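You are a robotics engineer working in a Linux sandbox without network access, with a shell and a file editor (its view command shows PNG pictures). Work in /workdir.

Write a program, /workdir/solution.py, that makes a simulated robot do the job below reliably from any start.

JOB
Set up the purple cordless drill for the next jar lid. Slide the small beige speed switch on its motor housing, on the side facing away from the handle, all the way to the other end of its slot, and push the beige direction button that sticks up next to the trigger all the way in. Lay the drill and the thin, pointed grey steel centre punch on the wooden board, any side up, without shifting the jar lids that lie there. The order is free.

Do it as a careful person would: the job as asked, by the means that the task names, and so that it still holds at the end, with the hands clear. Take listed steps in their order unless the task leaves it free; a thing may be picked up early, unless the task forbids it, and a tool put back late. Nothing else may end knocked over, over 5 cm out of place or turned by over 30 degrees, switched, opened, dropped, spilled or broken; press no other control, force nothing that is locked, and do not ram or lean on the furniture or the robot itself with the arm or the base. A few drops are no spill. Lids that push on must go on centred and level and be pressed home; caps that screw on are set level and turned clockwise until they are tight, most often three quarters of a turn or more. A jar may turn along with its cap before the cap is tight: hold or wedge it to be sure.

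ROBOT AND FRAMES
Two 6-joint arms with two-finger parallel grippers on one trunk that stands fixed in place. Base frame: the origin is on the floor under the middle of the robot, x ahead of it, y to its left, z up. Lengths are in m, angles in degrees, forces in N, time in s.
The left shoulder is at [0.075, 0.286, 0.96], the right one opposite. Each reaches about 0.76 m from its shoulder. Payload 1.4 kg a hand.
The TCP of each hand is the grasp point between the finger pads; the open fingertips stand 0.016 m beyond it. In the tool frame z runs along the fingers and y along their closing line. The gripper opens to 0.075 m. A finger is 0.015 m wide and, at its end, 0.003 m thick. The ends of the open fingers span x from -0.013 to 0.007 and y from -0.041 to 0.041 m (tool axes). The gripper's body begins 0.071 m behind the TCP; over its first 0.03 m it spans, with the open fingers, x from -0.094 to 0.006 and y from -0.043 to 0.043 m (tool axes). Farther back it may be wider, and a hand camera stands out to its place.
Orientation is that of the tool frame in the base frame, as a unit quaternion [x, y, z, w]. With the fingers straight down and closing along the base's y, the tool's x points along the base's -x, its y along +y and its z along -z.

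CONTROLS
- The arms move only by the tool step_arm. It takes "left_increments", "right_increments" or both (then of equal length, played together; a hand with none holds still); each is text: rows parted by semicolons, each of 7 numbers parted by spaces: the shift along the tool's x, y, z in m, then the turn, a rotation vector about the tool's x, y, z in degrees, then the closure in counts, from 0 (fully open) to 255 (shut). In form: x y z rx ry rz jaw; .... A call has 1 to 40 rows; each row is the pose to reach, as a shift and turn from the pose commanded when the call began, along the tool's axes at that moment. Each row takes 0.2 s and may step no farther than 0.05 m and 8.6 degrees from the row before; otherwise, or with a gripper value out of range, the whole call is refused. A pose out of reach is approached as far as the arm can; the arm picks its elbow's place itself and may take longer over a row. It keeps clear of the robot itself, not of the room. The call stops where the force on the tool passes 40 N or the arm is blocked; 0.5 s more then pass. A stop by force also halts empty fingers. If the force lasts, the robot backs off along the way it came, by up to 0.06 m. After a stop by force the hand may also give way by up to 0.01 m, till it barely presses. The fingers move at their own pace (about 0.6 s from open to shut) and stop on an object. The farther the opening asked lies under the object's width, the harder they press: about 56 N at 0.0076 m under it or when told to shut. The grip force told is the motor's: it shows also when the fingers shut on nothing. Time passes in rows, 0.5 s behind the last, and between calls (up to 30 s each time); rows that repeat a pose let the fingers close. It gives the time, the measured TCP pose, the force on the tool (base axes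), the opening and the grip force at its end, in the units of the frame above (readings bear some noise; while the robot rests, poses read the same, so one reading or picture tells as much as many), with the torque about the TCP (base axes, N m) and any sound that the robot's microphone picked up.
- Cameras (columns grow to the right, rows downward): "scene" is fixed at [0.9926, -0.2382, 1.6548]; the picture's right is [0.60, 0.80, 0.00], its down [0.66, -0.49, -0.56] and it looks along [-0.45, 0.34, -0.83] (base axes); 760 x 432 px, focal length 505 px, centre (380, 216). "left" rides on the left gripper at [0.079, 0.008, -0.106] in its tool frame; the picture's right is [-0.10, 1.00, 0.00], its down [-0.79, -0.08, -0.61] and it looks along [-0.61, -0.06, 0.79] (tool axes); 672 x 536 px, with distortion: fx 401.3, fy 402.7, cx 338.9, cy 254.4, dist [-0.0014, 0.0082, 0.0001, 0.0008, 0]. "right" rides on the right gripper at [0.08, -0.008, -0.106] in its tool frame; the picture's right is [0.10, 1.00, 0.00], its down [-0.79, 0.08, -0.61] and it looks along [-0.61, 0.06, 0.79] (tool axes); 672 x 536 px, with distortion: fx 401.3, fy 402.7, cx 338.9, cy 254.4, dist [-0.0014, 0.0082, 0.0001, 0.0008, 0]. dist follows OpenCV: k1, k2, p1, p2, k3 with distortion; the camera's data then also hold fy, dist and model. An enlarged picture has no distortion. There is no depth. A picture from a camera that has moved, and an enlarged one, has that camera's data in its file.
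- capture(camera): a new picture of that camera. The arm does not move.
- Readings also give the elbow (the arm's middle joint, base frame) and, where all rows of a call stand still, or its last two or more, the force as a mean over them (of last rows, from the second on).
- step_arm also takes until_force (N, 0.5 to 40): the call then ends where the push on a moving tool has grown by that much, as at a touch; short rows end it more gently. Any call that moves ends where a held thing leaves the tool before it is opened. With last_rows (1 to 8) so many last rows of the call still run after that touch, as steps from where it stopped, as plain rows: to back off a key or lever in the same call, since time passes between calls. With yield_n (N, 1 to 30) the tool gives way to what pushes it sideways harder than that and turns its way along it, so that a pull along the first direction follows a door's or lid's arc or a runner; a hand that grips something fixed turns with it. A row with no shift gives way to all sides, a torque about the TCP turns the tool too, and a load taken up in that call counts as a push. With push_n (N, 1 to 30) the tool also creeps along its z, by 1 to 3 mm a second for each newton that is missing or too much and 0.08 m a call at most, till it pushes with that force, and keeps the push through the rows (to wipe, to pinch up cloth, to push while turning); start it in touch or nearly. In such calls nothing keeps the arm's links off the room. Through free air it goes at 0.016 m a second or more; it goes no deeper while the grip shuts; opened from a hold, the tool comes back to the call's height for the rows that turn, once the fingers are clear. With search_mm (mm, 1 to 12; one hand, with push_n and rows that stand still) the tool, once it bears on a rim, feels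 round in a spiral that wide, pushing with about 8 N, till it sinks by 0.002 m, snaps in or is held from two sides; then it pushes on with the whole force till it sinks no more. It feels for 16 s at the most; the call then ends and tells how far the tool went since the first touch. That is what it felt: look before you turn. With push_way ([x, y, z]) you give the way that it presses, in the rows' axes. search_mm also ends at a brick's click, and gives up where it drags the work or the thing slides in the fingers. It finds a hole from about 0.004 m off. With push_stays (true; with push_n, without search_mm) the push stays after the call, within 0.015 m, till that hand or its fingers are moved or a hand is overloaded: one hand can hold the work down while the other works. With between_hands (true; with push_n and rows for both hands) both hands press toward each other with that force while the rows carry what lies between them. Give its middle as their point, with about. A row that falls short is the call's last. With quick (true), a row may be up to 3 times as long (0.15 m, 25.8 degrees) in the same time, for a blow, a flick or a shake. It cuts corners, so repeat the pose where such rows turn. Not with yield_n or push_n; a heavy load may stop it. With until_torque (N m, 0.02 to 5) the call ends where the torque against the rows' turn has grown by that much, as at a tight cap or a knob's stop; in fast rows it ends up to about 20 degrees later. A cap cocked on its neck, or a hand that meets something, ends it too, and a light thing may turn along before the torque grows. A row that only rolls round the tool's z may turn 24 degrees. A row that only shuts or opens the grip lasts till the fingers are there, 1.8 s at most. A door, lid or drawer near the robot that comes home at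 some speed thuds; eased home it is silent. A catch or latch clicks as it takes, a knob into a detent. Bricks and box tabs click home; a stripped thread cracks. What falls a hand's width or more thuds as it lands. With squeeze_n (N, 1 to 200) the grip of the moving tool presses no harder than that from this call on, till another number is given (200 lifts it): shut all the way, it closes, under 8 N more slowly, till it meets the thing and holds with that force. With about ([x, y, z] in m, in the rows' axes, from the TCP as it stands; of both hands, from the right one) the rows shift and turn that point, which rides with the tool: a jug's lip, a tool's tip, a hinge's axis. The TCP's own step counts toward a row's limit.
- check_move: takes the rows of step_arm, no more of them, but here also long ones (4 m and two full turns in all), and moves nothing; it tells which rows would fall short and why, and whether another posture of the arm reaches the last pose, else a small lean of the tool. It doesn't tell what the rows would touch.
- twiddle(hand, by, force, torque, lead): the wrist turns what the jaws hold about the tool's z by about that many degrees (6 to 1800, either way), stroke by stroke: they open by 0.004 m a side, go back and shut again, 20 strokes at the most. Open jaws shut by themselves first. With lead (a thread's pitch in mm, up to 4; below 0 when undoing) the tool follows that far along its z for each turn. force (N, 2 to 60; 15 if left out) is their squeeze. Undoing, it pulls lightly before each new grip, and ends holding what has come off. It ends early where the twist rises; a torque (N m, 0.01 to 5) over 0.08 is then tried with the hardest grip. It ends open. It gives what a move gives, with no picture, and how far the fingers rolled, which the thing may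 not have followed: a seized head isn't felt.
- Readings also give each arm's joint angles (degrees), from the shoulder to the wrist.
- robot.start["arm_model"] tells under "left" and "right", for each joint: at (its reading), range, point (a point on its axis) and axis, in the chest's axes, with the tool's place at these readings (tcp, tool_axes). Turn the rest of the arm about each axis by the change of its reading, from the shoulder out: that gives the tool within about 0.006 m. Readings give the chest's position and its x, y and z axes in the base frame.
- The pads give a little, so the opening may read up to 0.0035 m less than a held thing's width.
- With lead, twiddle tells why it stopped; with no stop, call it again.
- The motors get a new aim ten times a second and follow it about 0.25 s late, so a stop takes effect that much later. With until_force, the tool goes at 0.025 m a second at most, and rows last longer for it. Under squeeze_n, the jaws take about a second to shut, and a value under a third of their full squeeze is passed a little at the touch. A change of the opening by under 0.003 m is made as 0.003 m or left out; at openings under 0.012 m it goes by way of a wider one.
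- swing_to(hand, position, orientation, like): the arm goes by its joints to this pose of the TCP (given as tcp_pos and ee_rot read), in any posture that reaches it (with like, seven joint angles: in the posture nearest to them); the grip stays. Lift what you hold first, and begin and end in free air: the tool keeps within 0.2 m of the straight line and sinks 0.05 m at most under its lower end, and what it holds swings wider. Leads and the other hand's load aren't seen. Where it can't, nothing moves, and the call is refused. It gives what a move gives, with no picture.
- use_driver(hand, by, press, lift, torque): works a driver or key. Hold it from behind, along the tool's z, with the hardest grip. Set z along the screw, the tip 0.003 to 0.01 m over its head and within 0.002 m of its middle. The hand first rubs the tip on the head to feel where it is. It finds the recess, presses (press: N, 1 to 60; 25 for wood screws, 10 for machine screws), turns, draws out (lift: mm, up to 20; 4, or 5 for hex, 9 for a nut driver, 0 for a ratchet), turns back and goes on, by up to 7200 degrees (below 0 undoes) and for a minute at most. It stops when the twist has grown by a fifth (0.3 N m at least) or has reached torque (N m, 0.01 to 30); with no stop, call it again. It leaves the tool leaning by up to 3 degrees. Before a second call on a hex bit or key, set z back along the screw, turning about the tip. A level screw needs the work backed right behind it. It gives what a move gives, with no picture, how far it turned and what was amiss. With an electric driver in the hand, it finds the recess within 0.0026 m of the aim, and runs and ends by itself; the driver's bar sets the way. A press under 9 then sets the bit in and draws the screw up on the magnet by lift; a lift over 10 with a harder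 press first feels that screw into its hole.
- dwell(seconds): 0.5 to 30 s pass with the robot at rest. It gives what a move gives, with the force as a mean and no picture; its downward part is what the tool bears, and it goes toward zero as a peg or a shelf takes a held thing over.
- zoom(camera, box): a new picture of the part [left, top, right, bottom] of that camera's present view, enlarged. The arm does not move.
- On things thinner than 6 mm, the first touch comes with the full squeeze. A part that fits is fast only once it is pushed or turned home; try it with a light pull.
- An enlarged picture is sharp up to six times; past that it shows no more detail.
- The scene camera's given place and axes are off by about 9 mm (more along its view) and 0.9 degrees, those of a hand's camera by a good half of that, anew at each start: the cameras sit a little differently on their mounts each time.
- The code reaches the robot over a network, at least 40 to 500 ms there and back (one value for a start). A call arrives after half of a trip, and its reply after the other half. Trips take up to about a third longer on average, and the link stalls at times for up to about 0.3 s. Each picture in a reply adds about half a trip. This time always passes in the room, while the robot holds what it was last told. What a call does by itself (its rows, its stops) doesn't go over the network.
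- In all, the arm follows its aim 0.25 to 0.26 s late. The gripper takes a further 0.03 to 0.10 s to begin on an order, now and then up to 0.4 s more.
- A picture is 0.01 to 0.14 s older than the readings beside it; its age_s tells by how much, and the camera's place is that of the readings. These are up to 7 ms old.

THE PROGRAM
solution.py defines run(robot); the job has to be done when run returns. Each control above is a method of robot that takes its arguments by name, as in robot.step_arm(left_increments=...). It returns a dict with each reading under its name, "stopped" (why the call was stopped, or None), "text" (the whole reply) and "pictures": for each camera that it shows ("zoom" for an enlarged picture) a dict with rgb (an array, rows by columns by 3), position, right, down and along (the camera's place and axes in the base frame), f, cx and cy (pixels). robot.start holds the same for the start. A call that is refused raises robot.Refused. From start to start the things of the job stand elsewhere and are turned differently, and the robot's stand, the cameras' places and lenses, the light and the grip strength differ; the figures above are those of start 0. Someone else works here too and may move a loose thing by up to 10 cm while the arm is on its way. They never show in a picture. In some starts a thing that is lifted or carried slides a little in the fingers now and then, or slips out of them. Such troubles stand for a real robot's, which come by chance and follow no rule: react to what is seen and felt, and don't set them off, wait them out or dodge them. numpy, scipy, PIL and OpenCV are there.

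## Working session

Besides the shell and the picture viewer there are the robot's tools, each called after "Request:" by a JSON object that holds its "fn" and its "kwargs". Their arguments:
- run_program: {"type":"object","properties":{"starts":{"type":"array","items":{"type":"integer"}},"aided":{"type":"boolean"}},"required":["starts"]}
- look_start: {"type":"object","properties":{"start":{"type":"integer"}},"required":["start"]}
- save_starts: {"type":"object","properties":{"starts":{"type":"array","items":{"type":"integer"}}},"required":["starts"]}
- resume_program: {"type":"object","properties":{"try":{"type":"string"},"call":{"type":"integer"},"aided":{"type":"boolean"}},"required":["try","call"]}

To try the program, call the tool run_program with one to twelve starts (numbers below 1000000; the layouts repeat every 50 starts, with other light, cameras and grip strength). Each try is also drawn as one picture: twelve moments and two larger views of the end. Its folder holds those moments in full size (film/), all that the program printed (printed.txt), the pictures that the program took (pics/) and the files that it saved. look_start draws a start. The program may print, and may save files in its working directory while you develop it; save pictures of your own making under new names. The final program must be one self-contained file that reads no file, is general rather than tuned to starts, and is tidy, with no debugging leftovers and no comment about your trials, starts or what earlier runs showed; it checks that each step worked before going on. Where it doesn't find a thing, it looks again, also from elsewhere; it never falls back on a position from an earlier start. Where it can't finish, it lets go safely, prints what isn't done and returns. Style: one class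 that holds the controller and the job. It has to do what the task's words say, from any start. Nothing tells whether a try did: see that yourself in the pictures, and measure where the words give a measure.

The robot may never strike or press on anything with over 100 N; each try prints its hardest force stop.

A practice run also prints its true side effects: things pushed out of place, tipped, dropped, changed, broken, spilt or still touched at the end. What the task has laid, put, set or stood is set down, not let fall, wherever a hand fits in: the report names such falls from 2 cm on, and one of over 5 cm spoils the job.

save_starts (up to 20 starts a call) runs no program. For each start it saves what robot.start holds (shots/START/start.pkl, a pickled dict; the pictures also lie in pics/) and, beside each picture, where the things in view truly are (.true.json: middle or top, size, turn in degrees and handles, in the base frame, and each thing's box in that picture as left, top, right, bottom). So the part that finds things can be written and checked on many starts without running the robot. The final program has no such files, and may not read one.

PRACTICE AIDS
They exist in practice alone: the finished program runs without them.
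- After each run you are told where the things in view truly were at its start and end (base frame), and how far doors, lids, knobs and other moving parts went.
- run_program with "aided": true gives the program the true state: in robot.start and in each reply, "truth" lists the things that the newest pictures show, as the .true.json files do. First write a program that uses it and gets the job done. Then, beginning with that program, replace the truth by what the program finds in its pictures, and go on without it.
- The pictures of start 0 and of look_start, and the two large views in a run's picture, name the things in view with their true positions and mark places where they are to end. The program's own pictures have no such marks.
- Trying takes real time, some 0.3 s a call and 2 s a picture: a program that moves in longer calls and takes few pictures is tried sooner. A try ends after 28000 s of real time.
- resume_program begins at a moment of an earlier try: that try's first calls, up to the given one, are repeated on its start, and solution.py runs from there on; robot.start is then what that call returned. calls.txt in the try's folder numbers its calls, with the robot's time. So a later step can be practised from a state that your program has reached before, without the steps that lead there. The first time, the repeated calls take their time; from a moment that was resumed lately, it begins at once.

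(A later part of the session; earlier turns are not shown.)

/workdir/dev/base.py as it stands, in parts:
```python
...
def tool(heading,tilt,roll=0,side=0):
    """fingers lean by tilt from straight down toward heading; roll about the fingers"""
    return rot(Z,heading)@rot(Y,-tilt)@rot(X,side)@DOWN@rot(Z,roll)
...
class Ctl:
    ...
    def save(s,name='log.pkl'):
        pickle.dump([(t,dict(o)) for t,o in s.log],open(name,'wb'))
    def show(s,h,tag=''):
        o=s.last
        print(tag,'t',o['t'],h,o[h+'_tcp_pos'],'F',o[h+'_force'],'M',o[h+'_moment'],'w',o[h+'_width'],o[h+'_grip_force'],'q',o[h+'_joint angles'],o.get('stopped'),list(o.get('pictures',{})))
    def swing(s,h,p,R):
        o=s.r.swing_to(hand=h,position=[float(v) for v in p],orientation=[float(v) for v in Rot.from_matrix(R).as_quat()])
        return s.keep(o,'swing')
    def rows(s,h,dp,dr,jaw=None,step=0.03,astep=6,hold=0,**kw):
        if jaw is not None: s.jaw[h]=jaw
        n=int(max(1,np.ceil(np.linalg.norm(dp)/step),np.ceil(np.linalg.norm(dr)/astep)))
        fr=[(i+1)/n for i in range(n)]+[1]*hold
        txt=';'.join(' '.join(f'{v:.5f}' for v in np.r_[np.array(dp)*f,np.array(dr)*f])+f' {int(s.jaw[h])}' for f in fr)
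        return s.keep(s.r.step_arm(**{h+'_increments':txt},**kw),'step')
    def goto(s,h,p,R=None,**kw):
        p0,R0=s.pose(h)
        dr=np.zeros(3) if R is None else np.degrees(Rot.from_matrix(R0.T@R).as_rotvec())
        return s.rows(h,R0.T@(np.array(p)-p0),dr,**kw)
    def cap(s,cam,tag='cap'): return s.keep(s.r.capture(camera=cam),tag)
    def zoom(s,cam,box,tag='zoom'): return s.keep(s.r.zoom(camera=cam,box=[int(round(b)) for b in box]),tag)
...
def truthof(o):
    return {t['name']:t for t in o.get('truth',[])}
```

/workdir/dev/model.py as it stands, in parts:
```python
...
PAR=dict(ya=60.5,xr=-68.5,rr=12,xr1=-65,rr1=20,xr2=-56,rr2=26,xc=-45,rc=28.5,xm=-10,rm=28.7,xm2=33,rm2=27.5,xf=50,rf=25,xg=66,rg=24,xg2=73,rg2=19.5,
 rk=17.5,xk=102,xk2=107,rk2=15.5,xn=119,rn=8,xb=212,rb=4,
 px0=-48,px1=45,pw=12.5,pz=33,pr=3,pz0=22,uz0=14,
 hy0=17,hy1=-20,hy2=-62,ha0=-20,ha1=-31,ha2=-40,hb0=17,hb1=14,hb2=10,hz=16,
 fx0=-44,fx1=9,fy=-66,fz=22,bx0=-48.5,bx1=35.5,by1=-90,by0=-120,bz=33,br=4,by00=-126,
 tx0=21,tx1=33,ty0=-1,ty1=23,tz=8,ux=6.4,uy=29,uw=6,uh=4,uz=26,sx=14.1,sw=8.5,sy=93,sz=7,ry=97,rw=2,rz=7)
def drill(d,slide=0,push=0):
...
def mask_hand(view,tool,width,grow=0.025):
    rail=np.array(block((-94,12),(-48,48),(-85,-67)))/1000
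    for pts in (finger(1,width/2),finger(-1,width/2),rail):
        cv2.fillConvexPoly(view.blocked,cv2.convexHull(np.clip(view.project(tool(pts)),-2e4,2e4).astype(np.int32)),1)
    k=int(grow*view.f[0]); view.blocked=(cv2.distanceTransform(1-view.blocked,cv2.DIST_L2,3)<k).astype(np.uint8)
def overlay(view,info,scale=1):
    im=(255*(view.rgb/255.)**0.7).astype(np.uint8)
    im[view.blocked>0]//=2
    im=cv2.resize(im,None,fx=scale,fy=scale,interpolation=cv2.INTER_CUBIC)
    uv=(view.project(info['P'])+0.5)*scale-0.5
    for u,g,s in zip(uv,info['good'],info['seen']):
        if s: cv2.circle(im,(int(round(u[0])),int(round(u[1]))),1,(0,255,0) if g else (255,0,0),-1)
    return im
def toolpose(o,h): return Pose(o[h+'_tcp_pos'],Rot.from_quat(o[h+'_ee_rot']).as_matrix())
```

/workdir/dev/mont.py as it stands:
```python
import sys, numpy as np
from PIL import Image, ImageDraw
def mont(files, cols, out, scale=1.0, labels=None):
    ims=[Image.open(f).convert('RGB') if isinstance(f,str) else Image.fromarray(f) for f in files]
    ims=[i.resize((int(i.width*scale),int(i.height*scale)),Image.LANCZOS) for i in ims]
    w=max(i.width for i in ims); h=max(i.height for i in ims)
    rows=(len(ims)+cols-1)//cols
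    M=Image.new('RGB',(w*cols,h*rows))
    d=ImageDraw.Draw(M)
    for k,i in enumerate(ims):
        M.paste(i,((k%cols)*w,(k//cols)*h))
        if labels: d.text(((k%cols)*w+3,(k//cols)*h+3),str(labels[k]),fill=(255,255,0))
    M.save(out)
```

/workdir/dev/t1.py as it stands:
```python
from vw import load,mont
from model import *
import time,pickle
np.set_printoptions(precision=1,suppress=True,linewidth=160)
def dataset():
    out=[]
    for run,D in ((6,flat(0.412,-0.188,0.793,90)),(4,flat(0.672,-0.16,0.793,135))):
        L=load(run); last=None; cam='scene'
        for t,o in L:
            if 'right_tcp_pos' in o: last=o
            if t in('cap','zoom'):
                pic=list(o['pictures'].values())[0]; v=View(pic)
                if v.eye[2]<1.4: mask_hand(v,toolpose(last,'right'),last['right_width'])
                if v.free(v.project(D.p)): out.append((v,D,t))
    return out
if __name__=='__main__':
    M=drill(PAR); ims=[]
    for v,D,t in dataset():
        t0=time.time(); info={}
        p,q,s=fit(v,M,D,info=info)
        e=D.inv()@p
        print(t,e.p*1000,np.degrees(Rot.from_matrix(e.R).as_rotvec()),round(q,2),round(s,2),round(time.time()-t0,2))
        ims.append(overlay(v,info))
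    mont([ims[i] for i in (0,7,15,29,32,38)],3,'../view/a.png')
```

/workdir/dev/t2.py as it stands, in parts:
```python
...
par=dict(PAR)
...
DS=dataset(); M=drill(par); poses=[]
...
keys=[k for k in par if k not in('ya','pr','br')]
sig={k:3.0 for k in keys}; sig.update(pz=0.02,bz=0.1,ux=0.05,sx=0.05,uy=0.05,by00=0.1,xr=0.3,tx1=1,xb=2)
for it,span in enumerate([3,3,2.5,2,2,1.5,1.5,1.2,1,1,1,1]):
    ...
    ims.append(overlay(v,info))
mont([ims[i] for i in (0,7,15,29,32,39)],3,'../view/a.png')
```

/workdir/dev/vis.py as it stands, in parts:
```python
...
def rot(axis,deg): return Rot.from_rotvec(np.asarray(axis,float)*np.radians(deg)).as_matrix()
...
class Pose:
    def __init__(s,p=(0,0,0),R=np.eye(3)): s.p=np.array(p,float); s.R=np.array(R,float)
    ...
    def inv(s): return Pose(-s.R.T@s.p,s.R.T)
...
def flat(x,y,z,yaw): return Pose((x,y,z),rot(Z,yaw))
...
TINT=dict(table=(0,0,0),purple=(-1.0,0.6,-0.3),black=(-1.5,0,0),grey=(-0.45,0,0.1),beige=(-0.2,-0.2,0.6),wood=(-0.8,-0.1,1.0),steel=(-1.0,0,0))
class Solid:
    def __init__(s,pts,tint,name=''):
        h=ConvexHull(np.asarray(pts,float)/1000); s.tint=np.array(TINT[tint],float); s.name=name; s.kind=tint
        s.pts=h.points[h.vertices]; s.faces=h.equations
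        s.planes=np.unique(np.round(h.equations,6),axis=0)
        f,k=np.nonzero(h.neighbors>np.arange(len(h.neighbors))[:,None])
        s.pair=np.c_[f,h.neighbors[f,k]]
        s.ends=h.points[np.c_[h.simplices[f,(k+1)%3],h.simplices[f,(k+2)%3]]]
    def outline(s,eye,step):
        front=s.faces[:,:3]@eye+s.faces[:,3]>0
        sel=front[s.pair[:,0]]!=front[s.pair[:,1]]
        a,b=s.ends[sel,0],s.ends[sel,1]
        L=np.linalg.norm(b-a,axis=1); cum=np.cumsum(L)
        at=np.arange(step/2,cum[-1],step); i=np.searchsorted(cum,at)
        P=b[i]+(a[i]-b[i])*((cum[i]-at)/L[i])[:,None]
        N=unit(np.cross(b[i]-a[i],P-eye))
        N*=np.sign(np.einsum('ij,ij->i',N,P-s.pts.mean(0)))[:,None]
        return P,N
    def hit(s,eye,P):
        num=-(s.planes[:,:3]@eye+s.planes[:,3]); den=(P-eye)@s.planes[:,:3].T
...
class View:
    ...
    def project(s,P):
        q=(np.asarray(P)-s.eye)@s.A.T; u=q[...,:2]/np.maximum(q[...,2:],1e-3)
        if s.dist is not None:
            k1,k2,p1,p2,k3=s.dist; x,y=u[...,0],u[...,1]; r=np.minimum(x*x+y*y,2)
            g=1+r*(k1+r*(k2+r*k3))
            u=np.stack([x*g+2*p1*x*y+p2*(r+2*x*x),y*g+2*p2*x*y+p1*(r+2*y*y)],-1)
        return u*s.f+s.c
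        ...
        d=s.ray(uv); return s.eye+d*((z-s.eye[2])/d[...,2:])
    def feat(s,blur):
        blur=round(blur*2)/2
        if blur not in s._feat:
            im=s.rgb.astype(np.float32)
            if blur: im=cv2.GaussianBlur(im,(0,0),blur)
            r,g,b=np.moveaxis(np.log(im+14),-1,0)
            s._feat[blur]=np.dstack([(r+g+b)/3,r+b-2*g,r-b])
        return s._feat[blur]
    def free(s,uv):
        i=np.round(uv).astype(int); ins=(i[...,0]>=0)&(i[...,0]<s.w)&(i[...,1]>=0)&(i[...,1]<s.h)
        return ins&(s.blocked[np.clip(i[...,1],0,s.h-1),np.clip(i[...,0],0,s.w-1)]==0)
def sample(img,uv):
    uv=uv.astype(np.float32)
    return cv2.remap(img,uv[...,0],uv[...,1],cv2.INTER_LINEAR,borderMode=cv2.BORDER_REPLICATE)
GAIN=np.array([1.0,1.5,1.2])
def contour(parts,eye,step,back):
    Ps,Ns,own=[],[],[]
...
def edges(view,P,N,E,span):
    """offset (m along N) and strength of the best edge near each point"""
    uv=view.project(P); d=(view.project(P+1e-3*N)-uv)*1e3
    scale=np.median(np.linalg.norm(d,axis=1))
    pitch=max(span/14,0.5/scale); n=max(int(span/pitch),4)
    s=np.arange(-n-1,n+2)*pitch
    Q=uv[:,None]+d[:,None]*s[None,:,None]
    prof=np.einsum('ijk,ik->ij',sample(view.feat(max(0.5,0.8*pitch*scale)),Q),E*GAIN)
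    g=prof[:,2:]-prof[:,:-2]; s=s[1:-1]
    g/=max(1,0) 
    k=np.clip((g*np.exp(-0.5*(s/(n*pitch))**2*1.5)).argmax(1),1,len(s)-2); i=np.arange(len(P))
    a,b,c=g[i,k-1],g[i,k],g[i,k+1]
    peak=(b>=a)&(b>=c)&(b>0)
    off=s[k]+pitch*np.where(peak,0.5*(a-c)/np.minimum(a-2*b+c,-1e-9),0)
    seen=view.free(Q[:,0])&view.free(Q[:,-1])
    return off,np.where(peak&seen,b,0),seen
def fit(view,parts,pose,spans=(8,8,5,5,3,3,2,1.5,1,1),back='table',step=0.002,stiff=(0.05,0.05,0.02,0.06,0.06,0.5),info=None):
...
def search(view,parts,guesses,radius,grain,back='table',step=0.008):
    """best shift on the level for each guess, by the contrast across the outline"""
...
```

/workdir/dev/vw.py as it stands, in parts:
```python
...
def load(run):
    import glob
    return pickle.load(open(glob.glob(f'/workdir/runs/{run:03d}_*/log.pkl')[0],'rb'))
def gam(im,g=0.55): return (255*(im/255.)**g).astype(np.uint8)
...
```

View /workdir/view/a.png

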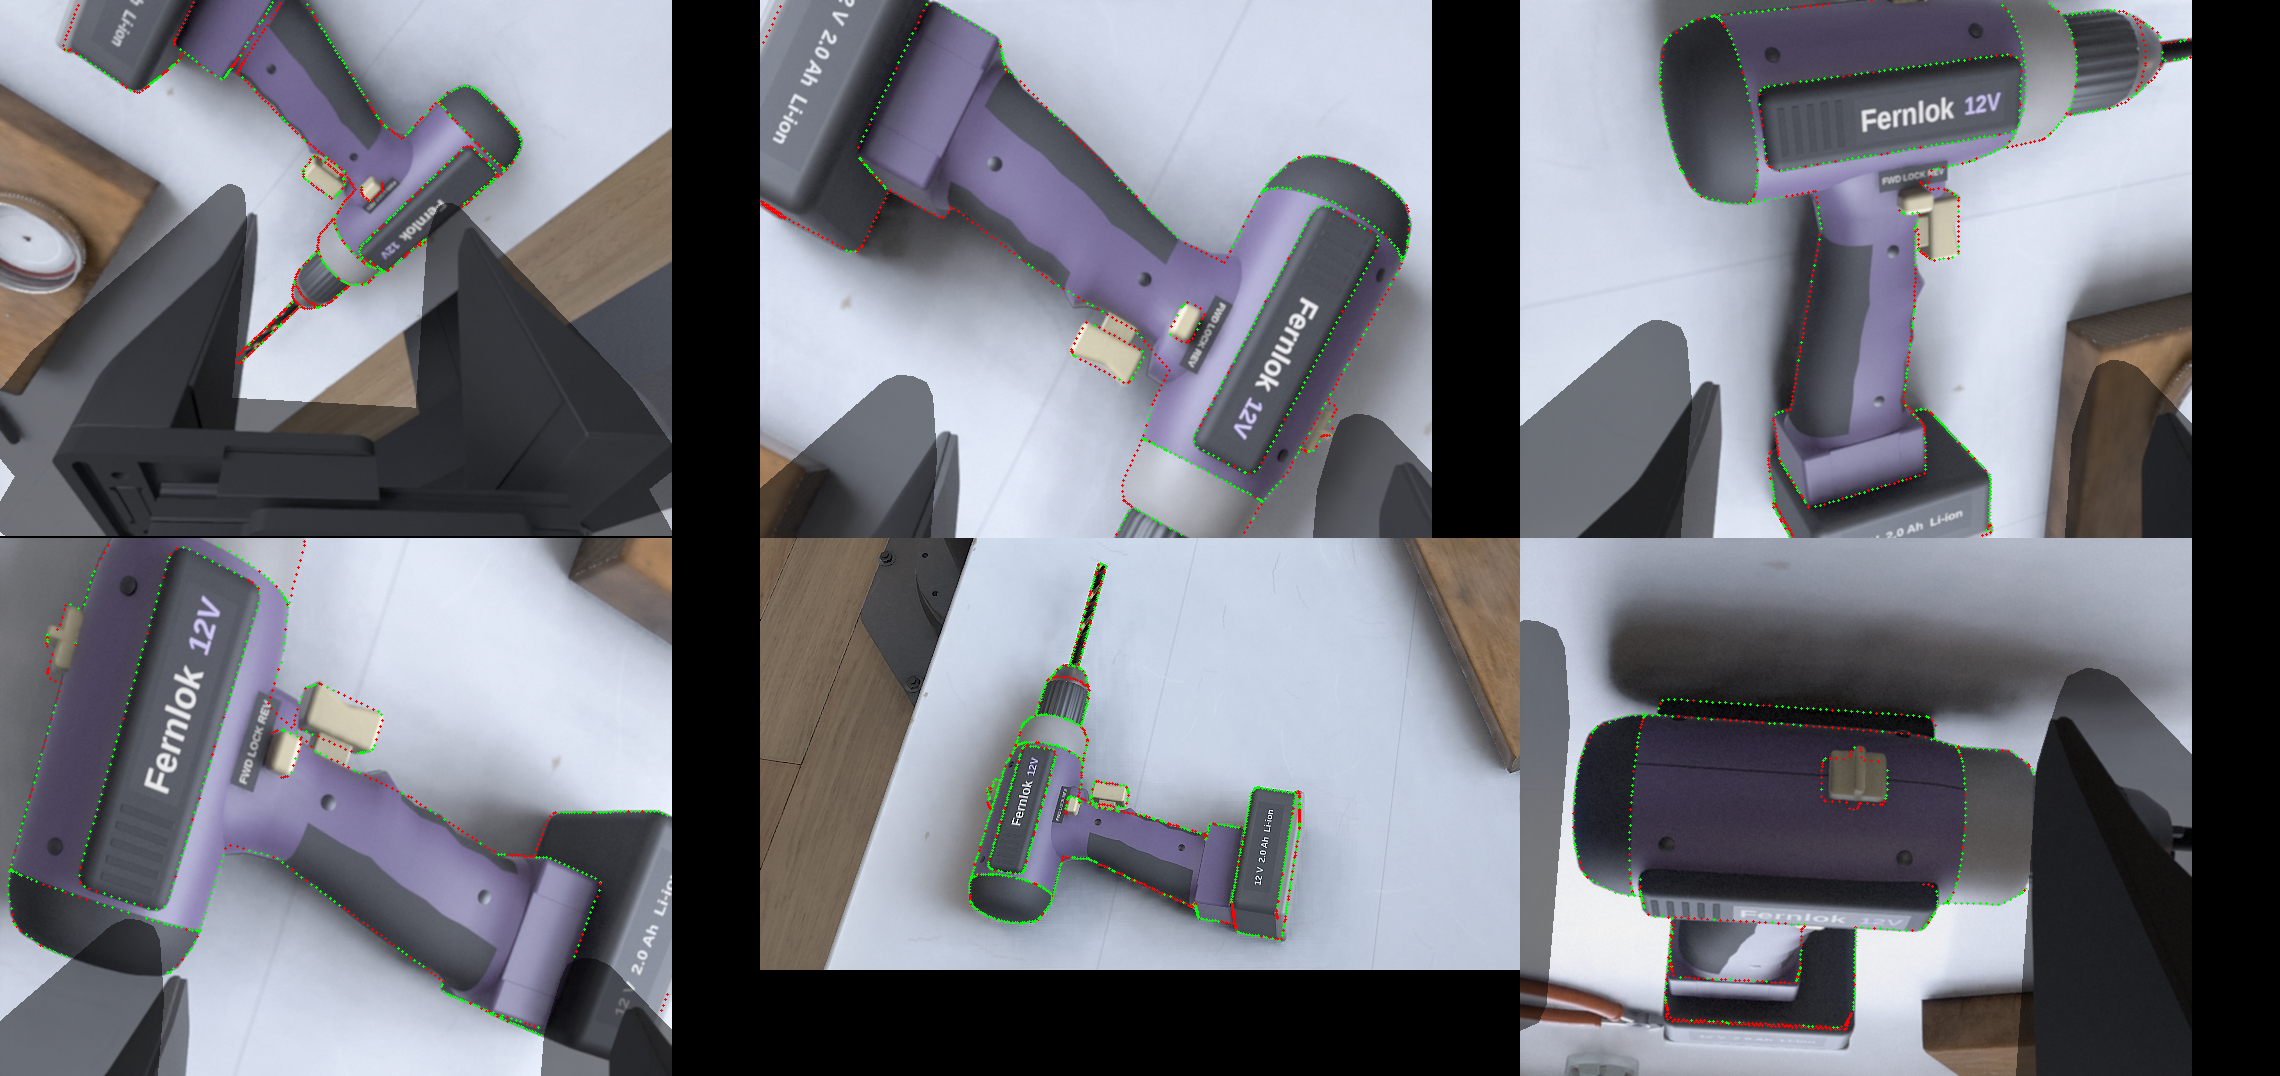

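```bash
cd /workdir/dev; python3 - <<'E'
s=open('vis.py').read()
a=s.index("    def feat(s,blur):"); b=s.index("    def free(s,uv):")
s=s[:a]+'''    def soft(s,blur):
        blur=round(blur*2)/2
        if blur not in s._feat:
            im=s.rgb.astype(np.float32)+14
            s._feat[blur]=cv2.GaussianBlur(im,(0,0),blur) if blur else im
        return s._feat[blur]
    def feat(s,blur): return (np.log(s.soft(blur))@MIX.T).astype(np.float32)
'''+s[b:]
s=s.replace("GAIN=np.array([1.0,1.5,1.2])","GAIN=np.array([1.0,1.5,1.2])\nMIX=np.array([[1/3,1/3,1/3],[1,-2,1],[1,0,-1]],np.float32)")
a=s.index("    prof=np.einsum"); b=s.index("    k=np.clip((g*")
s=s[:a]+'''    prof=sample(view.soft(max(0.5,0.8*pitch*scale)),Q)
    level=cv2.GaussianBlur(prof,(25,1),5,borderType=cv2.BORDER_REPLICATE)*0.5+0.5*prof.mean(1,keepdims=True)
    g=np.einsum('ijk,ik->ij',(prof[:,2:]-prof[:,:-2])/level[:,1:-1],(E*GAIN)@MIX); s=s[1:-1]
'''+s[b:]
open('vis.py','w').write(s)
s=open('t2.py').read()
s=s.replace("sig.update(pz=0.02,bz=0.1,ux=0.05,sx=0.05,uy=0.05,by00=0.1,xr=0.3,tx1=1,xb=2)","sig.update(pz=0.2,bz=0.2,ux=0.1,sx=0.1,uy=0.1,by00=0.3,by0=0.005,xr=0.3,tx1=1,xb=2)\nPAR['by0']=par['by0']=-121.5\nDS=[d for d,p in zip(DS,poses) if np.linalg.norm(p.p-d[1].p)<0.03]; poses=[p for d,p in zip(dataset(),poses) if np.linalg.norm(p.p-d[1].p)<0.03]")
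s=s.replace("(0,7,15,29,32,39)","(7,15,29,33,37,40)")
open('t2.py','w').write(s)
E
time python3 t2.py | awk 'NR<14 || NR>44'
```

```text
0 0.6498558264731523 1.5
1 0.6758490612839418 1.4636834607000369
2 0.6584187849875672 1.5
3 0.63613111777027 0.7904792697056073
4 0.642281127573714 0.8373472989082374
5 0.5902089390635147 1.1766582649036295
6 0.5861611849814651 0.9920555975170052
7 0.57504437744877 0.6283769275745004
8 0.5576896346861739 0.6513820307015774
9 0.5555695678650174 0.8902773574046563
10 0.5474587866744436 0.7397950648633951
11 0.5578173432921495 1.042443827719712
{'ya': 60.5, 'xr': -67.1, 'rr': 19.4, 'xr1': -62.5, 'rr1': 25.1, 'xr2': -57.2, 'rr2': 26.9, 'xc': -49.5, 'rc': 28.4, 'xm': -10.2, 'rm': 28.2, 'xm2': 33.6, 'rm2': 27.7, 'xf': 46.7, 'rf': 24.9, 'xg': 64.7, 'rg': 24.2, 'xg2': 69.7, 'rg2': 20.9, 'rk': 17.2, 'xk': 96.1, 'xk2': 100.2, 'rk2': 16.0, 'xn': 114.2, 'rn': 11.5, 'xb': 209.5, 'rb': 3.6, 'px0': -46.8, 'px1': 41.3, 'pw': 12.0, 'pz': 32.7, 'pr': 3.0, 'pz0': 23.1, 'uz0': 14.2, 'hy0': 14.3, 'hy1': -20.4, 'hy2': -62.3, 'ha0': -20.9, 'ha1': -30.1, 'ha2': -43.8, 'hb0': 13.6, 'hb1': 13.2, 'hb2': 5.6, 'hz': 20.1, 'fx0': -45.1, 'fx1': 9.4, 'fy': -65.7, 'fz': 19.9, 'bx0': -47.7, 'bx1': 35.8, 'by1': -91.3, 'by0': -121.5, 'bz': 32.7, 'br': 4.0, 'by00': -124.6, 'tx0': 19.5, 'tx1': 31.9, 'ty0': -1.5, 'ty1': 22.1, 'tz': 6.9, 'ux': 6.4, 'uy': 28.9, 'uw': 5.3, 'uh': 3.6, 'uz': 25.7, 'sx': 14.2, 'sw': 8.0, 'sy': 92.1, 'sz': 6.4, 'ry': 95.1, 'rw': 1.4, 'rz': 8.5}
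zoom [-1.5 -7.9  3.2] [1.7 2.9 3.4] 0.55 0.62
zoom [ 8.8  4.4 -6. ] [ 0.4 -0.2 -0.3] 0.73 1.0
zoom [ 8.9  4.4 -6.1] [ 0.3 -0.2 -0.4] 0.73 0.6
cap [ -7.2 -10.2   6.1] [-3.1 -0.3 -0.2] 0.53 0.82
zoom [-6.6 -9.   7.3] [-3.  -0.3 -0.3] 0.54 0.64
cap [ -5.2 -10.9  14.1] [-1.   0.9 -0.1] 0.54 0.82
zoom [ -5.1 -10.   13.6] [-0.   0.8  0. ] 0.54 0.75
cap [-4.9 -3.7  0.8] [-2.7 -1.1 -0.3] 0.49 0.71
zoom [-5.7 -3.   1.3] [-2.6 -0.8 -0.4] 0.44 0.56
cap [ -9.9 -12.8   0. ] [ 0.8  1.8 -1.2] 0.35 0.94
zoom [ -4.8 -10.    8.9] [-3.3  0.3  0.1] 0.65 0.52
zoom [ 9.6  5.1 -8.8] [ 0.8 -0.3 -0.3] 0.78 1.0
real	1m3.721s
user	1m35.936s
sys	0m1.042s
```

```bash
cd /workdir/dev; cat > t3.py <<'E'
from vw import mont,gam
from model import *
import pickle
ims=[]
for st in (0,1,2,3,5,7,9,12):
  s=pickle.load(open(f'../shots/{st}/start.pkl','rb'))
  h='left'
  v=View(s['pictures'][h]); T=toolpose(s,h)
  for side in (-1,1):
    u=v.project(T(np.array([0.006,side*0.0375,0.016]))); x,y=np.round(u).astype(int)
    im=cv2.resize(gam(v.rgb[y-30:y+40,x-35:x+35],0.7),None,fx=4,fy=4,interpolation=cv2.INTER_CUBIC)
    cv2.circle(im,(142,122),2,(255,0,0),-1); ims.append(im)
mont(ims,4,'../view/b.png')
E
python3 t3.py
```

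```text
(no output)
```

View /workdir/view/b.png

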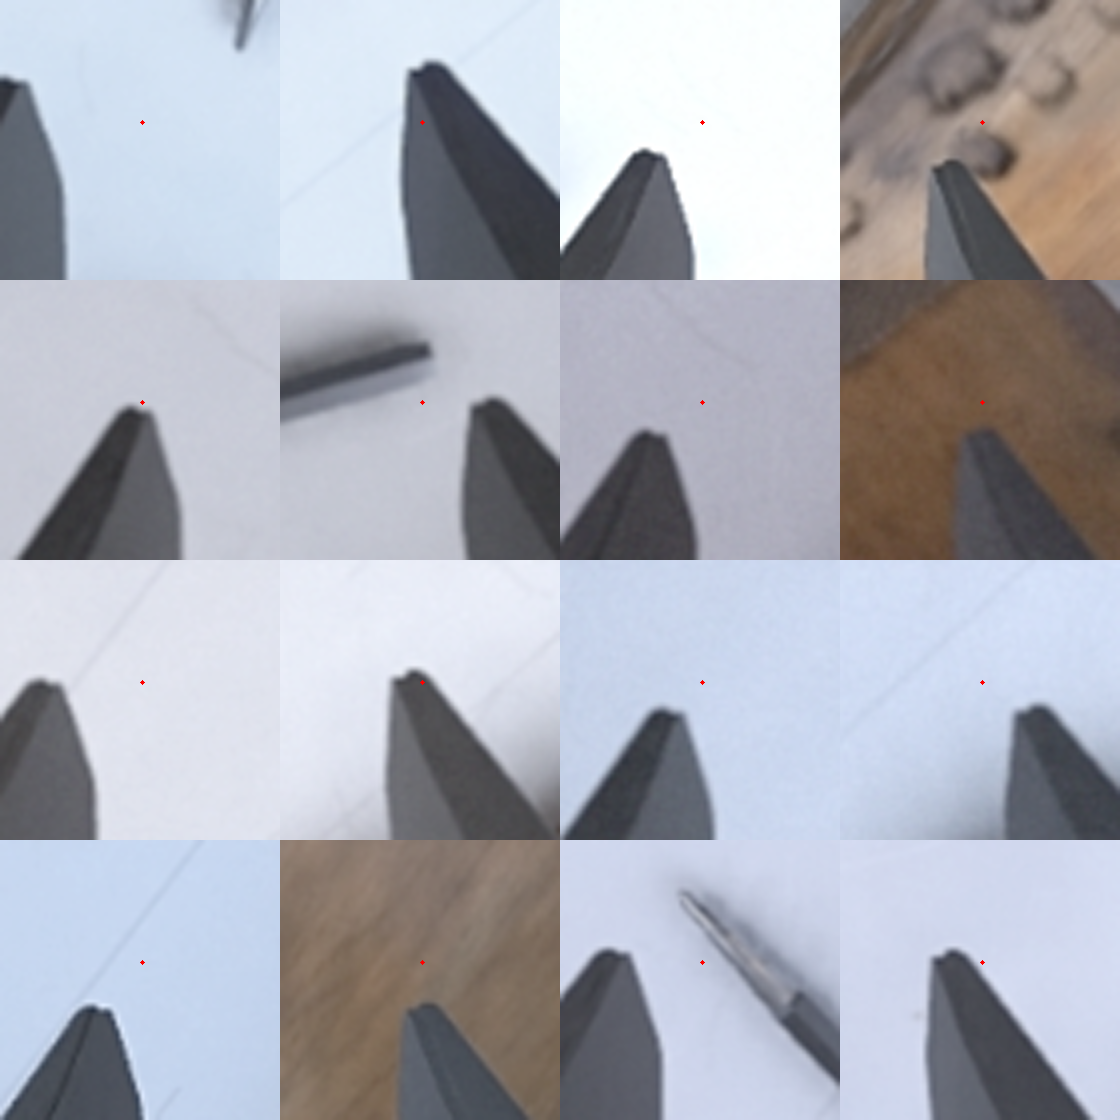

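```bash
cd /workdir/dev; python3 - <<'E'
s=open('vis.py').read()
s=s.replace("def __init__(s,pts,tint,name=''):","def __init__(s,pts,tint,name='',floor=-1):\n        s.floor=floor")
s=s.replace("        return P,N\n    def hit","        m=P[:,2]>s.floor\n        return P[m],N[m]\n    def hit")
open('vis.py','w').write(s)
E
cat > t4.py <<'E'
from vw import mont,gam
from model import *
import pickle,json
np.set_printoptions(precision=2,suppress=True,linewidth=160)
FP=dict(h=37.5,x1=5.5,x0=-6.,z1=16.,t0=2.2,t1=7.2,xs=-31.,xb=6.,xi=5.)
def tips(d):
    g=type('P',(),d)
    pts=[(g.xi,0,g.z1-0.3),(g.x0,0,g.z1),(g.x1,0.8,g.z1),(g.x1,g.t0,g.z1-0.5),(g.x0,g.t0,g.z1),(g.xb,0,-12),(g.xb,g.t1,-12),(g.xs,0,-12),(g.xs,g.t1,-12)]
    return [Solid([(x,s*(y+g.h),z) for x,y,z in pts],'black',floor=-0.009) for s in (-1,1)]
def calib(v,T,M,info=None):
    r=search2(v,M,T)
    return fit(v,M,r,spans=(2,1.5,1,0.7,0.7),step=0.0007,stiff=(0.01,0.01,0.01,1e-5,1e-5,1e-5),info=info)
def search2(v,M,T):
    P,N,E,own=contour(M,T.inv()(v.eye),0.002,TINT['table']); P,N=T(P),N@T.R.T
    g=np.arange(-13,14)*0.001; S=np.stack(np.meshgrid(g,g,np.arange(-6,7)*0.002),-1).reshape(-1,3)@v.A
    F=v.feat(1.5)[...,0]; uv=v.project(P[None]+S[:,None]); d=v.project(P+0.001*N)-v.project(P)
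    sc=np.clip(sample(F,uv+d)-sample(F,uv-d),-0.3,0.6).mean(1)
    return Pose(T.p+S[sc.argmax()],T.R)
if __name__=='__main__':
    DS=[]; par=dict(FP); M=tips(par)
    for st in range(50):
      s=pickle.load(open(f'../shots/{st}/start.pkl','rb'))
      for h in ('left','right'):
        v=View(s['pictures'][h]); T=toolpose(s,h); info={}
        p,q,_=calib(v,T,M,info)
        if np.median(info['st'])>0.15 and q>0.5: DS.append([v,T,p,st,h])
    print(len(DS))
    keys=['x0','t0','t1','xs','xb','xi']
    for it in range(6):
        M=tips(par); Md=[tips({**par,k:par[k]+0.1}) for k in keys]; H=np.eye(len(keys))/0.002**2; b=np.zeros(len(keys)); qs=[]
        for d in DS:
            v,T,p=d[:3]; info={}
            d[2],q,_=fit(v,M,p,spans=(1,0.8),step=0.0007,stiff=(0.01,0.01,0.01,1e-5,1e-5,1e-5),info=info); qs.append(np.sqrt(np.median(info['res']**2)))
            Nm=info['N']@p.R; Jp=np.zeros((len(Nm),len(keys))); Pm=d[2].inv()(info['P'])
            for j in range(2):
                m=np.nonzero(info['own']==j)[0]
                for a,Mk in enumerate(Md):
                    P2,N2=Mk[j].outline(p.inv()(v.eye),0.0002); P1,N1=M[j].outline(p.inv()(v.eye),0.0002)
                    for Q,sg in ((P2,1),(P1,-1)):
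                        k=np.linalg.norm(Pm[m][:,None]-Q[None],axis=2).argmin(1); Jp[m,a]+=sg*np.einsum('ij,ij->i',Q[k]-Pm[m],Nm[m])/0.0001
            J=info['N']; r=info['res']; w=np.clip(info['st']/0.15,0,1)*np.exp(-0.5*(r/0.0005)**2)/0.001**2
            A=J.T@(J*w[:,None]); B=J.T@(Jp*w[:,None])
            H+=Jp.T@(Jp*w[:,None])-B.T@np.linalg.solve(A,B); b+=Jp.T@(w*r)-B.T@np.linalg.solve(A,J.T@(w*r))
        dx=np.clip(np.linalg.solve(H,b)*1e3,-1,1)
        for k,x in zip(keys,dx): par[k]+=x
        print(it,np.mean(qs)*1000,{k:round(float(x),2) for k,x in par.items()})
    json.dump(par,open('fpar.json','w'))
    for h in ('left','right'):
        e=np.array([(d[1].inv()@d[2]).p for d in DS if d[4]==h])*1000
        print(h,len(e),e.mean(0),e.std(0),np.abs(e).max(0))
    ims=[]
    for d in DS[:6]:
        info={}; fit(d[0],tips(par),d[2],spans=(0.7,),step=0.0007,stiff=(0.01,0.01,0.01,1e-5,1e-5,1e-5),info=info); ims.append(overlay(d[0],info,3)[480:900,450:1550])
    mont(ims[:4],1,'../view/b.png',0.9)
E
python3 t4.py
```

```text
64
0 0.102657540213267 {'h': 37.5, 'x1': 5.5, 'x0': -6.05, 'z1': 16.0, 't0': 2.52, 't1': 7.13, 'xs': -30.0, 'xb': 5.96, 'xi': 4.67}
1 0.07752136505197732 {'h': 37.5, 'x1': 5.5, 'x0': -6.17, 'z1': 16.0, 't0': 2.64, 't1': 7.19, 'xs': -29.0, 'xb': 5.93, 'xi': 4.6}
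2 0.07490508347024055 {'h': 37.5, 'x1': 5.5, 'x0': -6.18, 'z1': 16.0, 't0': 2.68, 't1': 7.16, 'xs': -28.55, 'xb': 6.01, 'xi': 4.56}
3 0.07415656225145979 {'h': 37.5, 'x1': 5.5, 'x0': -6.11, 'z1': 16.0, 't0': 2.71, 't1': 7.19, 'xs': -28.47, 'xb': 5.99, 'xi': 4.61}
4 0.0738653926321191 {'h': 37.5, 'x1': 5.5, 'x0': -6.11, 'z1': 16.0, 't0': 2.71, 't1': 7.18, 'xs': -28.44, 'xb': 6.02, 'xi': 4.63}
5 0.07482515927834646 {'h': 37.5, 'x1': 5.5, 'x0': -6.09, 'z1': 16.0, 't0': 2.72, 't1': 7.15, 'xs': -28.42, 'xb': 6.05, 'xi': 4.64}
left 43 [ 1.1  -1.36 -1.79] [4.52 3.13 4.53] [11.95  8.61 10.69]
right 21 [-0.54  0.41  1.21] [5.26 2.93 5.85] [11.38  6.91 15.8 ]
```

View /workdir/view/b.png

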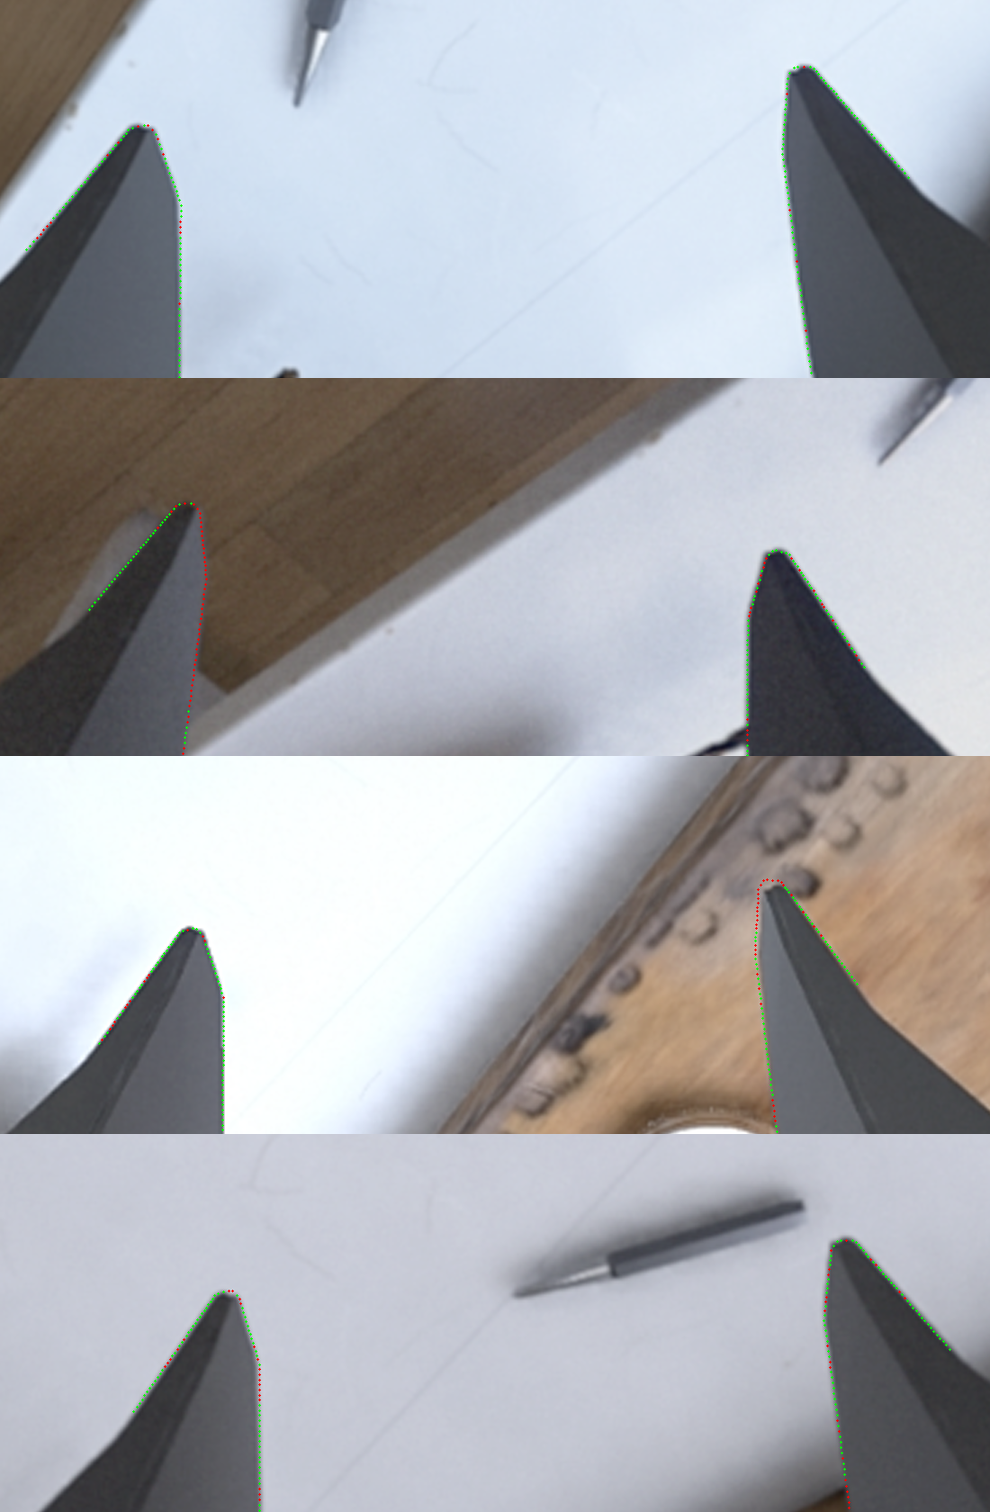

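```bash
cd /workdir
cd dev; cat > lab.py <<'E'
def tips():
    pts=[(4.6,0,15.7),(-6.1,0,16),(5.5,0.8,16),(5.5,2.7,15.5),(-6.1,2.7,16),(6,0,-12),(6,7.15,-12),(-28.4,0,-12),(-28.4,7.15,-12)]
    return [Solid([(x,s*(y+37.5),z) for x,y,z in pts],'black',floor=-0.009) for s in (-1,1)]
def search2(v,M,T):
    P,N,E,own=contour(M,T.inv()(v.eye),0.002,TINT['table']); P,N=T(P),N@T.R.T
    g=np.arange(-13,14)*0.001; S=np.stack(np.meshgrid(g,g,np.arange(-10,11)*0.002),-1).reshape(-1,3)@v.A
    F=v.feat(1.5)[...,0]; uv=v.project(P[None]+S[:,None]); d=v.project(P+0.001*N)-v.project(P)
    sc=np.clip(sample(F,uv+d)-sample(F,uv-d),-0.3,0.6).mean(1)
    return Pose(T.p+S[sc.argmax()],T.R)
def err(a,b):
    e=a.inv()@b; return np.round(e.p*1000,1),np.round(np.degrees(Rot.from_matrix(e.R).as_rotvec()),1)
class Lab(Ctl):
    def __init__(s,robot):
        super().__init__(robot); s.mount={'left':np.zeros(3),'right':np.zeros(3)}; s.M=drill(PAR); s.k=0; s.log.append(('start',robot.start))
    def T(s,h): return toolpose(s.last,h)
    def view(s,h,pic,mask=True):
        T=s.T(h); v=View(pic,-T.R@s.mount[h])
        if mask: mask_hand(v,T,s.last[h+'_width'],0.015)
        return v
    def calib(s,h):
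        s.mount[h]=np.zeros(3); v=s.view(h,s.cap(h)['pictures'][h],False); T=s.T(h); M=tips(); info={}
        p,q,_=fit(v,M,search2(v,M,T),spans=(2,1.5,1,0.7,0.7),step=0.0007,stiff=(0.01,0.01,0.01,1e-5,1e-5,1e-5),info=info)
        s.mount[h]=(T.inv()@p).p; print('mount',h,s.mount[h]*1000,q,np.median(info['st']))
    def look(s,h,D,wide=False,pic=None):
        v=s.view(h,pic or s.cap(h)['pictures'][h]); info={}
        if wide: D=search(v,s.M,[Pose(D.p+[0,0,dz],rot(Z,a)@D.R) for a in (-6,0,6) for dz in (-0.01,0,0.01)],0.03,0.004)[0][1]
        p,q,se=fit(v,s.M,D,spans=(6,5,4,3,2,1.5,1,1),info=info)
        cv2.imwrite(f'ov{s.k:02d}.png',overlay(v,info)[...,::-1]); s.k+=1
        print('look',s.k-1,h,p.p,round(p.yaw,1),'change',*err(D,p),'q',round(q,2),round(se,2),'tool in drill',(p.inv()@s.T(h)).p*1000); return p
    def servo(s,h,G,n=3,tol=0.0008,**kw):
        for i in range(n):
            s.goto(h,G.p,G.R,**kw); e=s.T(h).p-G.p; print('  servo',np.round(e*1000,1),err(G,s.T(h))[1],s.last[h+'_force'],s.last['stopped'])
            if np.linalg.norm(e)<tol: break
    def shift(s,h,d,**kw):
        return s.rows(h,s.T(h).R.T@np.asarray(d,float),np.zeros(3),**kw)
    def tr(s):
        T=truthof(s.cap('scene','scene'))
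        print('TRUTH',[(k[6:],T[k].get('now',T[k].get('yaw')),T[k]['centre'],T[k].get('tilt'),T[k].get('foot_top_z')) for k in ('cordless drill','drill speed switch','drill direction switch','drill trigger') if k in T])
def at(tip,R,point=(0,0,0.016)): return Pose(np.array(tip)-R@np.array(point),R)
E
cat > mk.sh <<'E'
#!/bin/bash
cd /workdir/dev
(cat base.py vis.py; grep -v '^from vis' model.py; echo "PAR=$(python3 -c "import json;print({k:round(v,2) for k,v in json.load(open('par.json')).items()})")"; cat lab.py $1) > ../solution.py
E
chmod +x mk.sh
cat > e4.py <<'E'
def run(robot):
    c=Lab(robot); h='right'
    T=truthof(robot.start); d=T['cordless drill']; D=flat(*d['centre'],d['yaw'])
    c.swing('left',(0.25,0.5,1.05),tool(30,10))
    c.swing(h,(0.33,-0.40,0.90),tool(0,0)); c.calib(h)
    R=tool(-90,35)
    G=D@at((0.030,0.092+0.02,0.07),R); c.swing(h,G.p,G.R); D=c.look(h,D,True)
    c.servo(h,D@at((0.032,0.092+0.015,0.03),R)); D=c.look(h,D)
    c.rows(h,[0,0,0],[0,0,0],jaw=255)
    c.servo(h,D@at((0.032,0.092+0.008,0.0),R),n=5); D=c.look(h,D)
    c.zoom(h,[200,120,480,340])
    for i in range(1):
        c.shift(h,D.R@[0,-0.02,0],step=0.002,until_force=4); c.show(h,'touch'); print(c.last['text'][:150]); D=c.look(h,D)
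    c.zoom(h,[200,120,480,340]); c.tr()
    c.shift(h,D.R@[0,0.001,0]); c.show(h,'back')
    for i in range(7):
        c.shift(h,D.R@[-0.004,0,0],step=0.002); c.show(h,'slide'); D=c.look(h,D); print([ (k,v.get('now'),v['centre'],v.get('yaw')) for k,v in truthof(c.last).items() if k in ('cordless drill','drill speed switch')])
    c.shift(h,D.R@[0,0.02,0.02]); c.rows(h,[0,0,0],[0,0,0],jaw=0); D=c.look(h,D); c.zoom(h,[200,80,480,300])
    c.tr(); c.save()
E
./mk.sh e4.py
```

```text
(no output)
```

Request:
{"fn": "run_program", "kwargs": {"starts": [23], "aided": true}}

```text
start 23: the program ran to its end; ended at 38 s after 41 calls; force stops 0; side effects: none; picture: runs/007_start23/film.png
truly, at the start (base frame, m): drill speed switch middle [0.322, -0.174, 0.793], slid to 0.0 (shut 0.0, open 0.009); drill direction switch middle [0.383, -0.182, 0.797], slid to 0.004 (shut -0.004, open 0.004); cordless drill middle [0.412, -0.188, 0.793], turned 90.0 degrees; backing board top [0.734, 0.053, 0.793], turned 179.0 degrees; centre punch middle [0.491, 0.295, 0.765], turned 123.0 degrees; pine backing board middle [0.684, 0.053, 0.776], turned 179.0 degrees; drill chuck middle [0.351, -0.091, 0.793], turned to -0.0 degrees (shut 0.0, open 360.0); drill trigger middle [0.401, -0.165, 0.793], slid to -0.0 (shut 0.0, open 0.007); battery pack middle [0.509, -0.194, 0.793], turned 90.0 degrees; screw band middle [0.526, -0.007, 0.801], turned -106.0 degrees; pilot-holed jar lid middle [0.526, -0.007, 0.796], turned -106.0 degrees; screw band middle [0.62, 0.095, 0.801], turned -120.0 degrees; drilled jar lid middle [0.62, 0.095, 0.796], turned -120.0 degrees
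truly, at the end (base frame, m): drill speed switch middle [0.322, -0.174, 0.793], slid to 0.0 (shut 0.0, open 0.009); drill direction switch middle [0.383, -0.182, 0.797], slid to 0.004 (shut -0.004, open 0.004); cordless drill middle [0.412, -0.188, 0.793], turned 90.0 degrees; backing board top [0.734, 0.053, 0.793], turned 179.0 degrees; centre punch middle [0.491, 0.295, 0.765], turned 123.0 degrees; pine backing board middle [0.684, 0.053, 0.776], turned 179.0 degrees; drill chuck middle [0.351, -0.091, 0.793], turned to -0.0 degrees (shut 0.0, open 360.0); drill trigger middle [0.401, -0.165, 0.793], slid to -0.0 (shut 0.0, open 0.007); battery pack middle [0.509, -0.194, 0.793], turned 90.0 degrees; screw band middle [0.526, -0.007, 0.801], turned -106.0 degrees; pilot-holed jar lid middle [0.526, -0.007, 0.796], turned -106.0 degrees; oval chalkboard sticker middle [0.533, 0.569, 0.761], turned -94.0 degrees; tall chalkboard sticker middle [0.541, 0.51, 0.761], turned -94.0 degrees; chalk marker middle [0.582, 0.431, 0.768], turned -86.0 degrees; screw band middle [0.62, 0.095, 0.801], turned -120.0 degrees; drilled jar lid middle [0.62, 0.095, 0.796], turned -120.0 degrees
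truly, parts that move: drill speed switch slides from 0 (shut) to 9 (open) mm: 0 at the start, 0 to 0 on the way, 0 at the end; drill direction switch slides from -4 (shut) to 4 (open) mm: 4 at the start, 4 to 4 on the way, 4 at the end; drill chuck turns from 0 (shut) to 360 (open) degrees: -0 at the start, -0 to -0 on the way, -0 at the end; drill trigger slides from 0 (shut) to 7 (open) mm: -0 at the start, -0 to -0 on the way, -0 at the end; clippers handle turns from 0 (shut) to 20 (open) degrees: 20 at the start, 20 to 20 on the way, 20 at the end
, [0.322, -0.174, 0.793], None), ('cordless drill', None, [0.412, -0.188, 0.793], 90.0)]
slide t 26.3 right [0.3063, -0.1727, 0.8133] F [1.9, 2.2, -0.1] M [-0.04, 0.03, -0.09] w 0.0 42.0 q [34.8, 2.2, 0.0, 147.0, 5.0, 109.1, 26.3] None []
look 6 right [ 0.4174 -0.1865  0.7875] 92.5 change [ 0.2  0.5 -0.6] [ 0.  0. -0.] q 0.55 0.71 tool in drill [ 16.8083 111.2879  22.8977]
[('drill speed switch', 0.0, [0.322, -0.174, 0.793], None), ('cordless drill', None, [0.412, -0.188, 0.793], 90.0)]
slide t 28.3 right [0.3067, -0.1764, 0.8123] F [1.4, 3.9, -0.1] M [-0.03, 0.03, -0.09] w 0.0 42.1 q [34.0, 2.0, 0.0, 147.6, 4.4, 108.7, 25.6] None []
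look 7 right [ 0.4174 -0.1865  0.7874] 92.6 change [ 0.  -0.  -0.2] [-0.1 -0.1  0.1] q 0.56 0.7 tool in drill [ 13.3628 110.9503  22.0987]
[('drill speed switch', 0.0, [0.322, -0.174, 0.793], None), ('cordless drill', None, [0.412, -0.188, 0.793], 90.0)]
slide t 30.2 right [0.3071, -0.1795, 0.8135] F [2.1, 2.9, 0.8] M [-0.05, 0.05, -0.11] w 0.0 42.6 q [33.2, 1.3, 0.0, 147.9, 4.4, 108.4, 24.9] None []
look 8 right [ 0.4172 -0.1866  0.7873] 92.5 change [-0.1  0.2 -0. ] [ 0.2  0.1 -0.1] q 0.53 0.69 tool in drill [ 10.0874 110.6158  22.7882]
[('drill speed switch', 0.0, [0.322, -0.174, 0.793], None), ('cordless drill', None, [0.412, -0.188, 0.793], 90.0)]
slide t 32.1 right [0.307, -0.1837, 0.8135] F [1.3, 2.9, -1.0] M [-0.03, 0.02, -0.02] w 0.0 42.1 q [32.4, 0.8, 0.0, 148.4, 4.3, 108.0, 24.1] None []
look 9 right [ 0.4167 -0.1865  0.7867] 92.5 change [ 0.2  0.5 -0.6] [-0. -0. -0.] q 0.53 0.69 tool in drill [  5.7287 110.4006  23.1477]
[('drill speed switch', 0.0, [0.322, -0.174, 0.793], None), ('cordless drill', None, [0.412, -0.188, 0.793], 90.0)]
slide t 34.1 right [0.3077, -0.1887, 0.8132] F [0.4, 3.4, -0.7] M [-0.05, 0.0, -0.02] w 0.0 42.4 q [31.3, 0.5, 0.0, 149.0, 3.7, 107.5, 23.1] None []
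look 10 right [ 0.4163 -0.1866  0.7865] 92.4 change [-0.1  0.4 -0.2] [ 0.1  0.  -0. ] q 0.59 0.68 tool in drill [  0.7201 109.5187  22.56  ]
[('drill speed switch', 0.0, [0.322, -0.174, 0.793], None), ('cordless drill', None, [0.412, -0.188, 0.793], 90.0)]
look 11 right [ 0.4162 -0.1854  0.7856] 92.9 change [ 1.3 -0.  -0.8] [ 0.2 -0.1  0.5] q 0.47 0.84 tool in drill [  1.1978 128.6515  42.1619]
TRUTH [('ss drill', 90.0, [0.412, -0.188, 0.793], 90, [0.76, 0.826]), ('speed switch', 0.0, [0.322, -0.174, 0.793], None, None), ('direction switch', 0.004, [0.383, -0.182, 0.797], None, None), ('trigger', -0.0, [0.401, -0.165, 0.793], None, None)]
```

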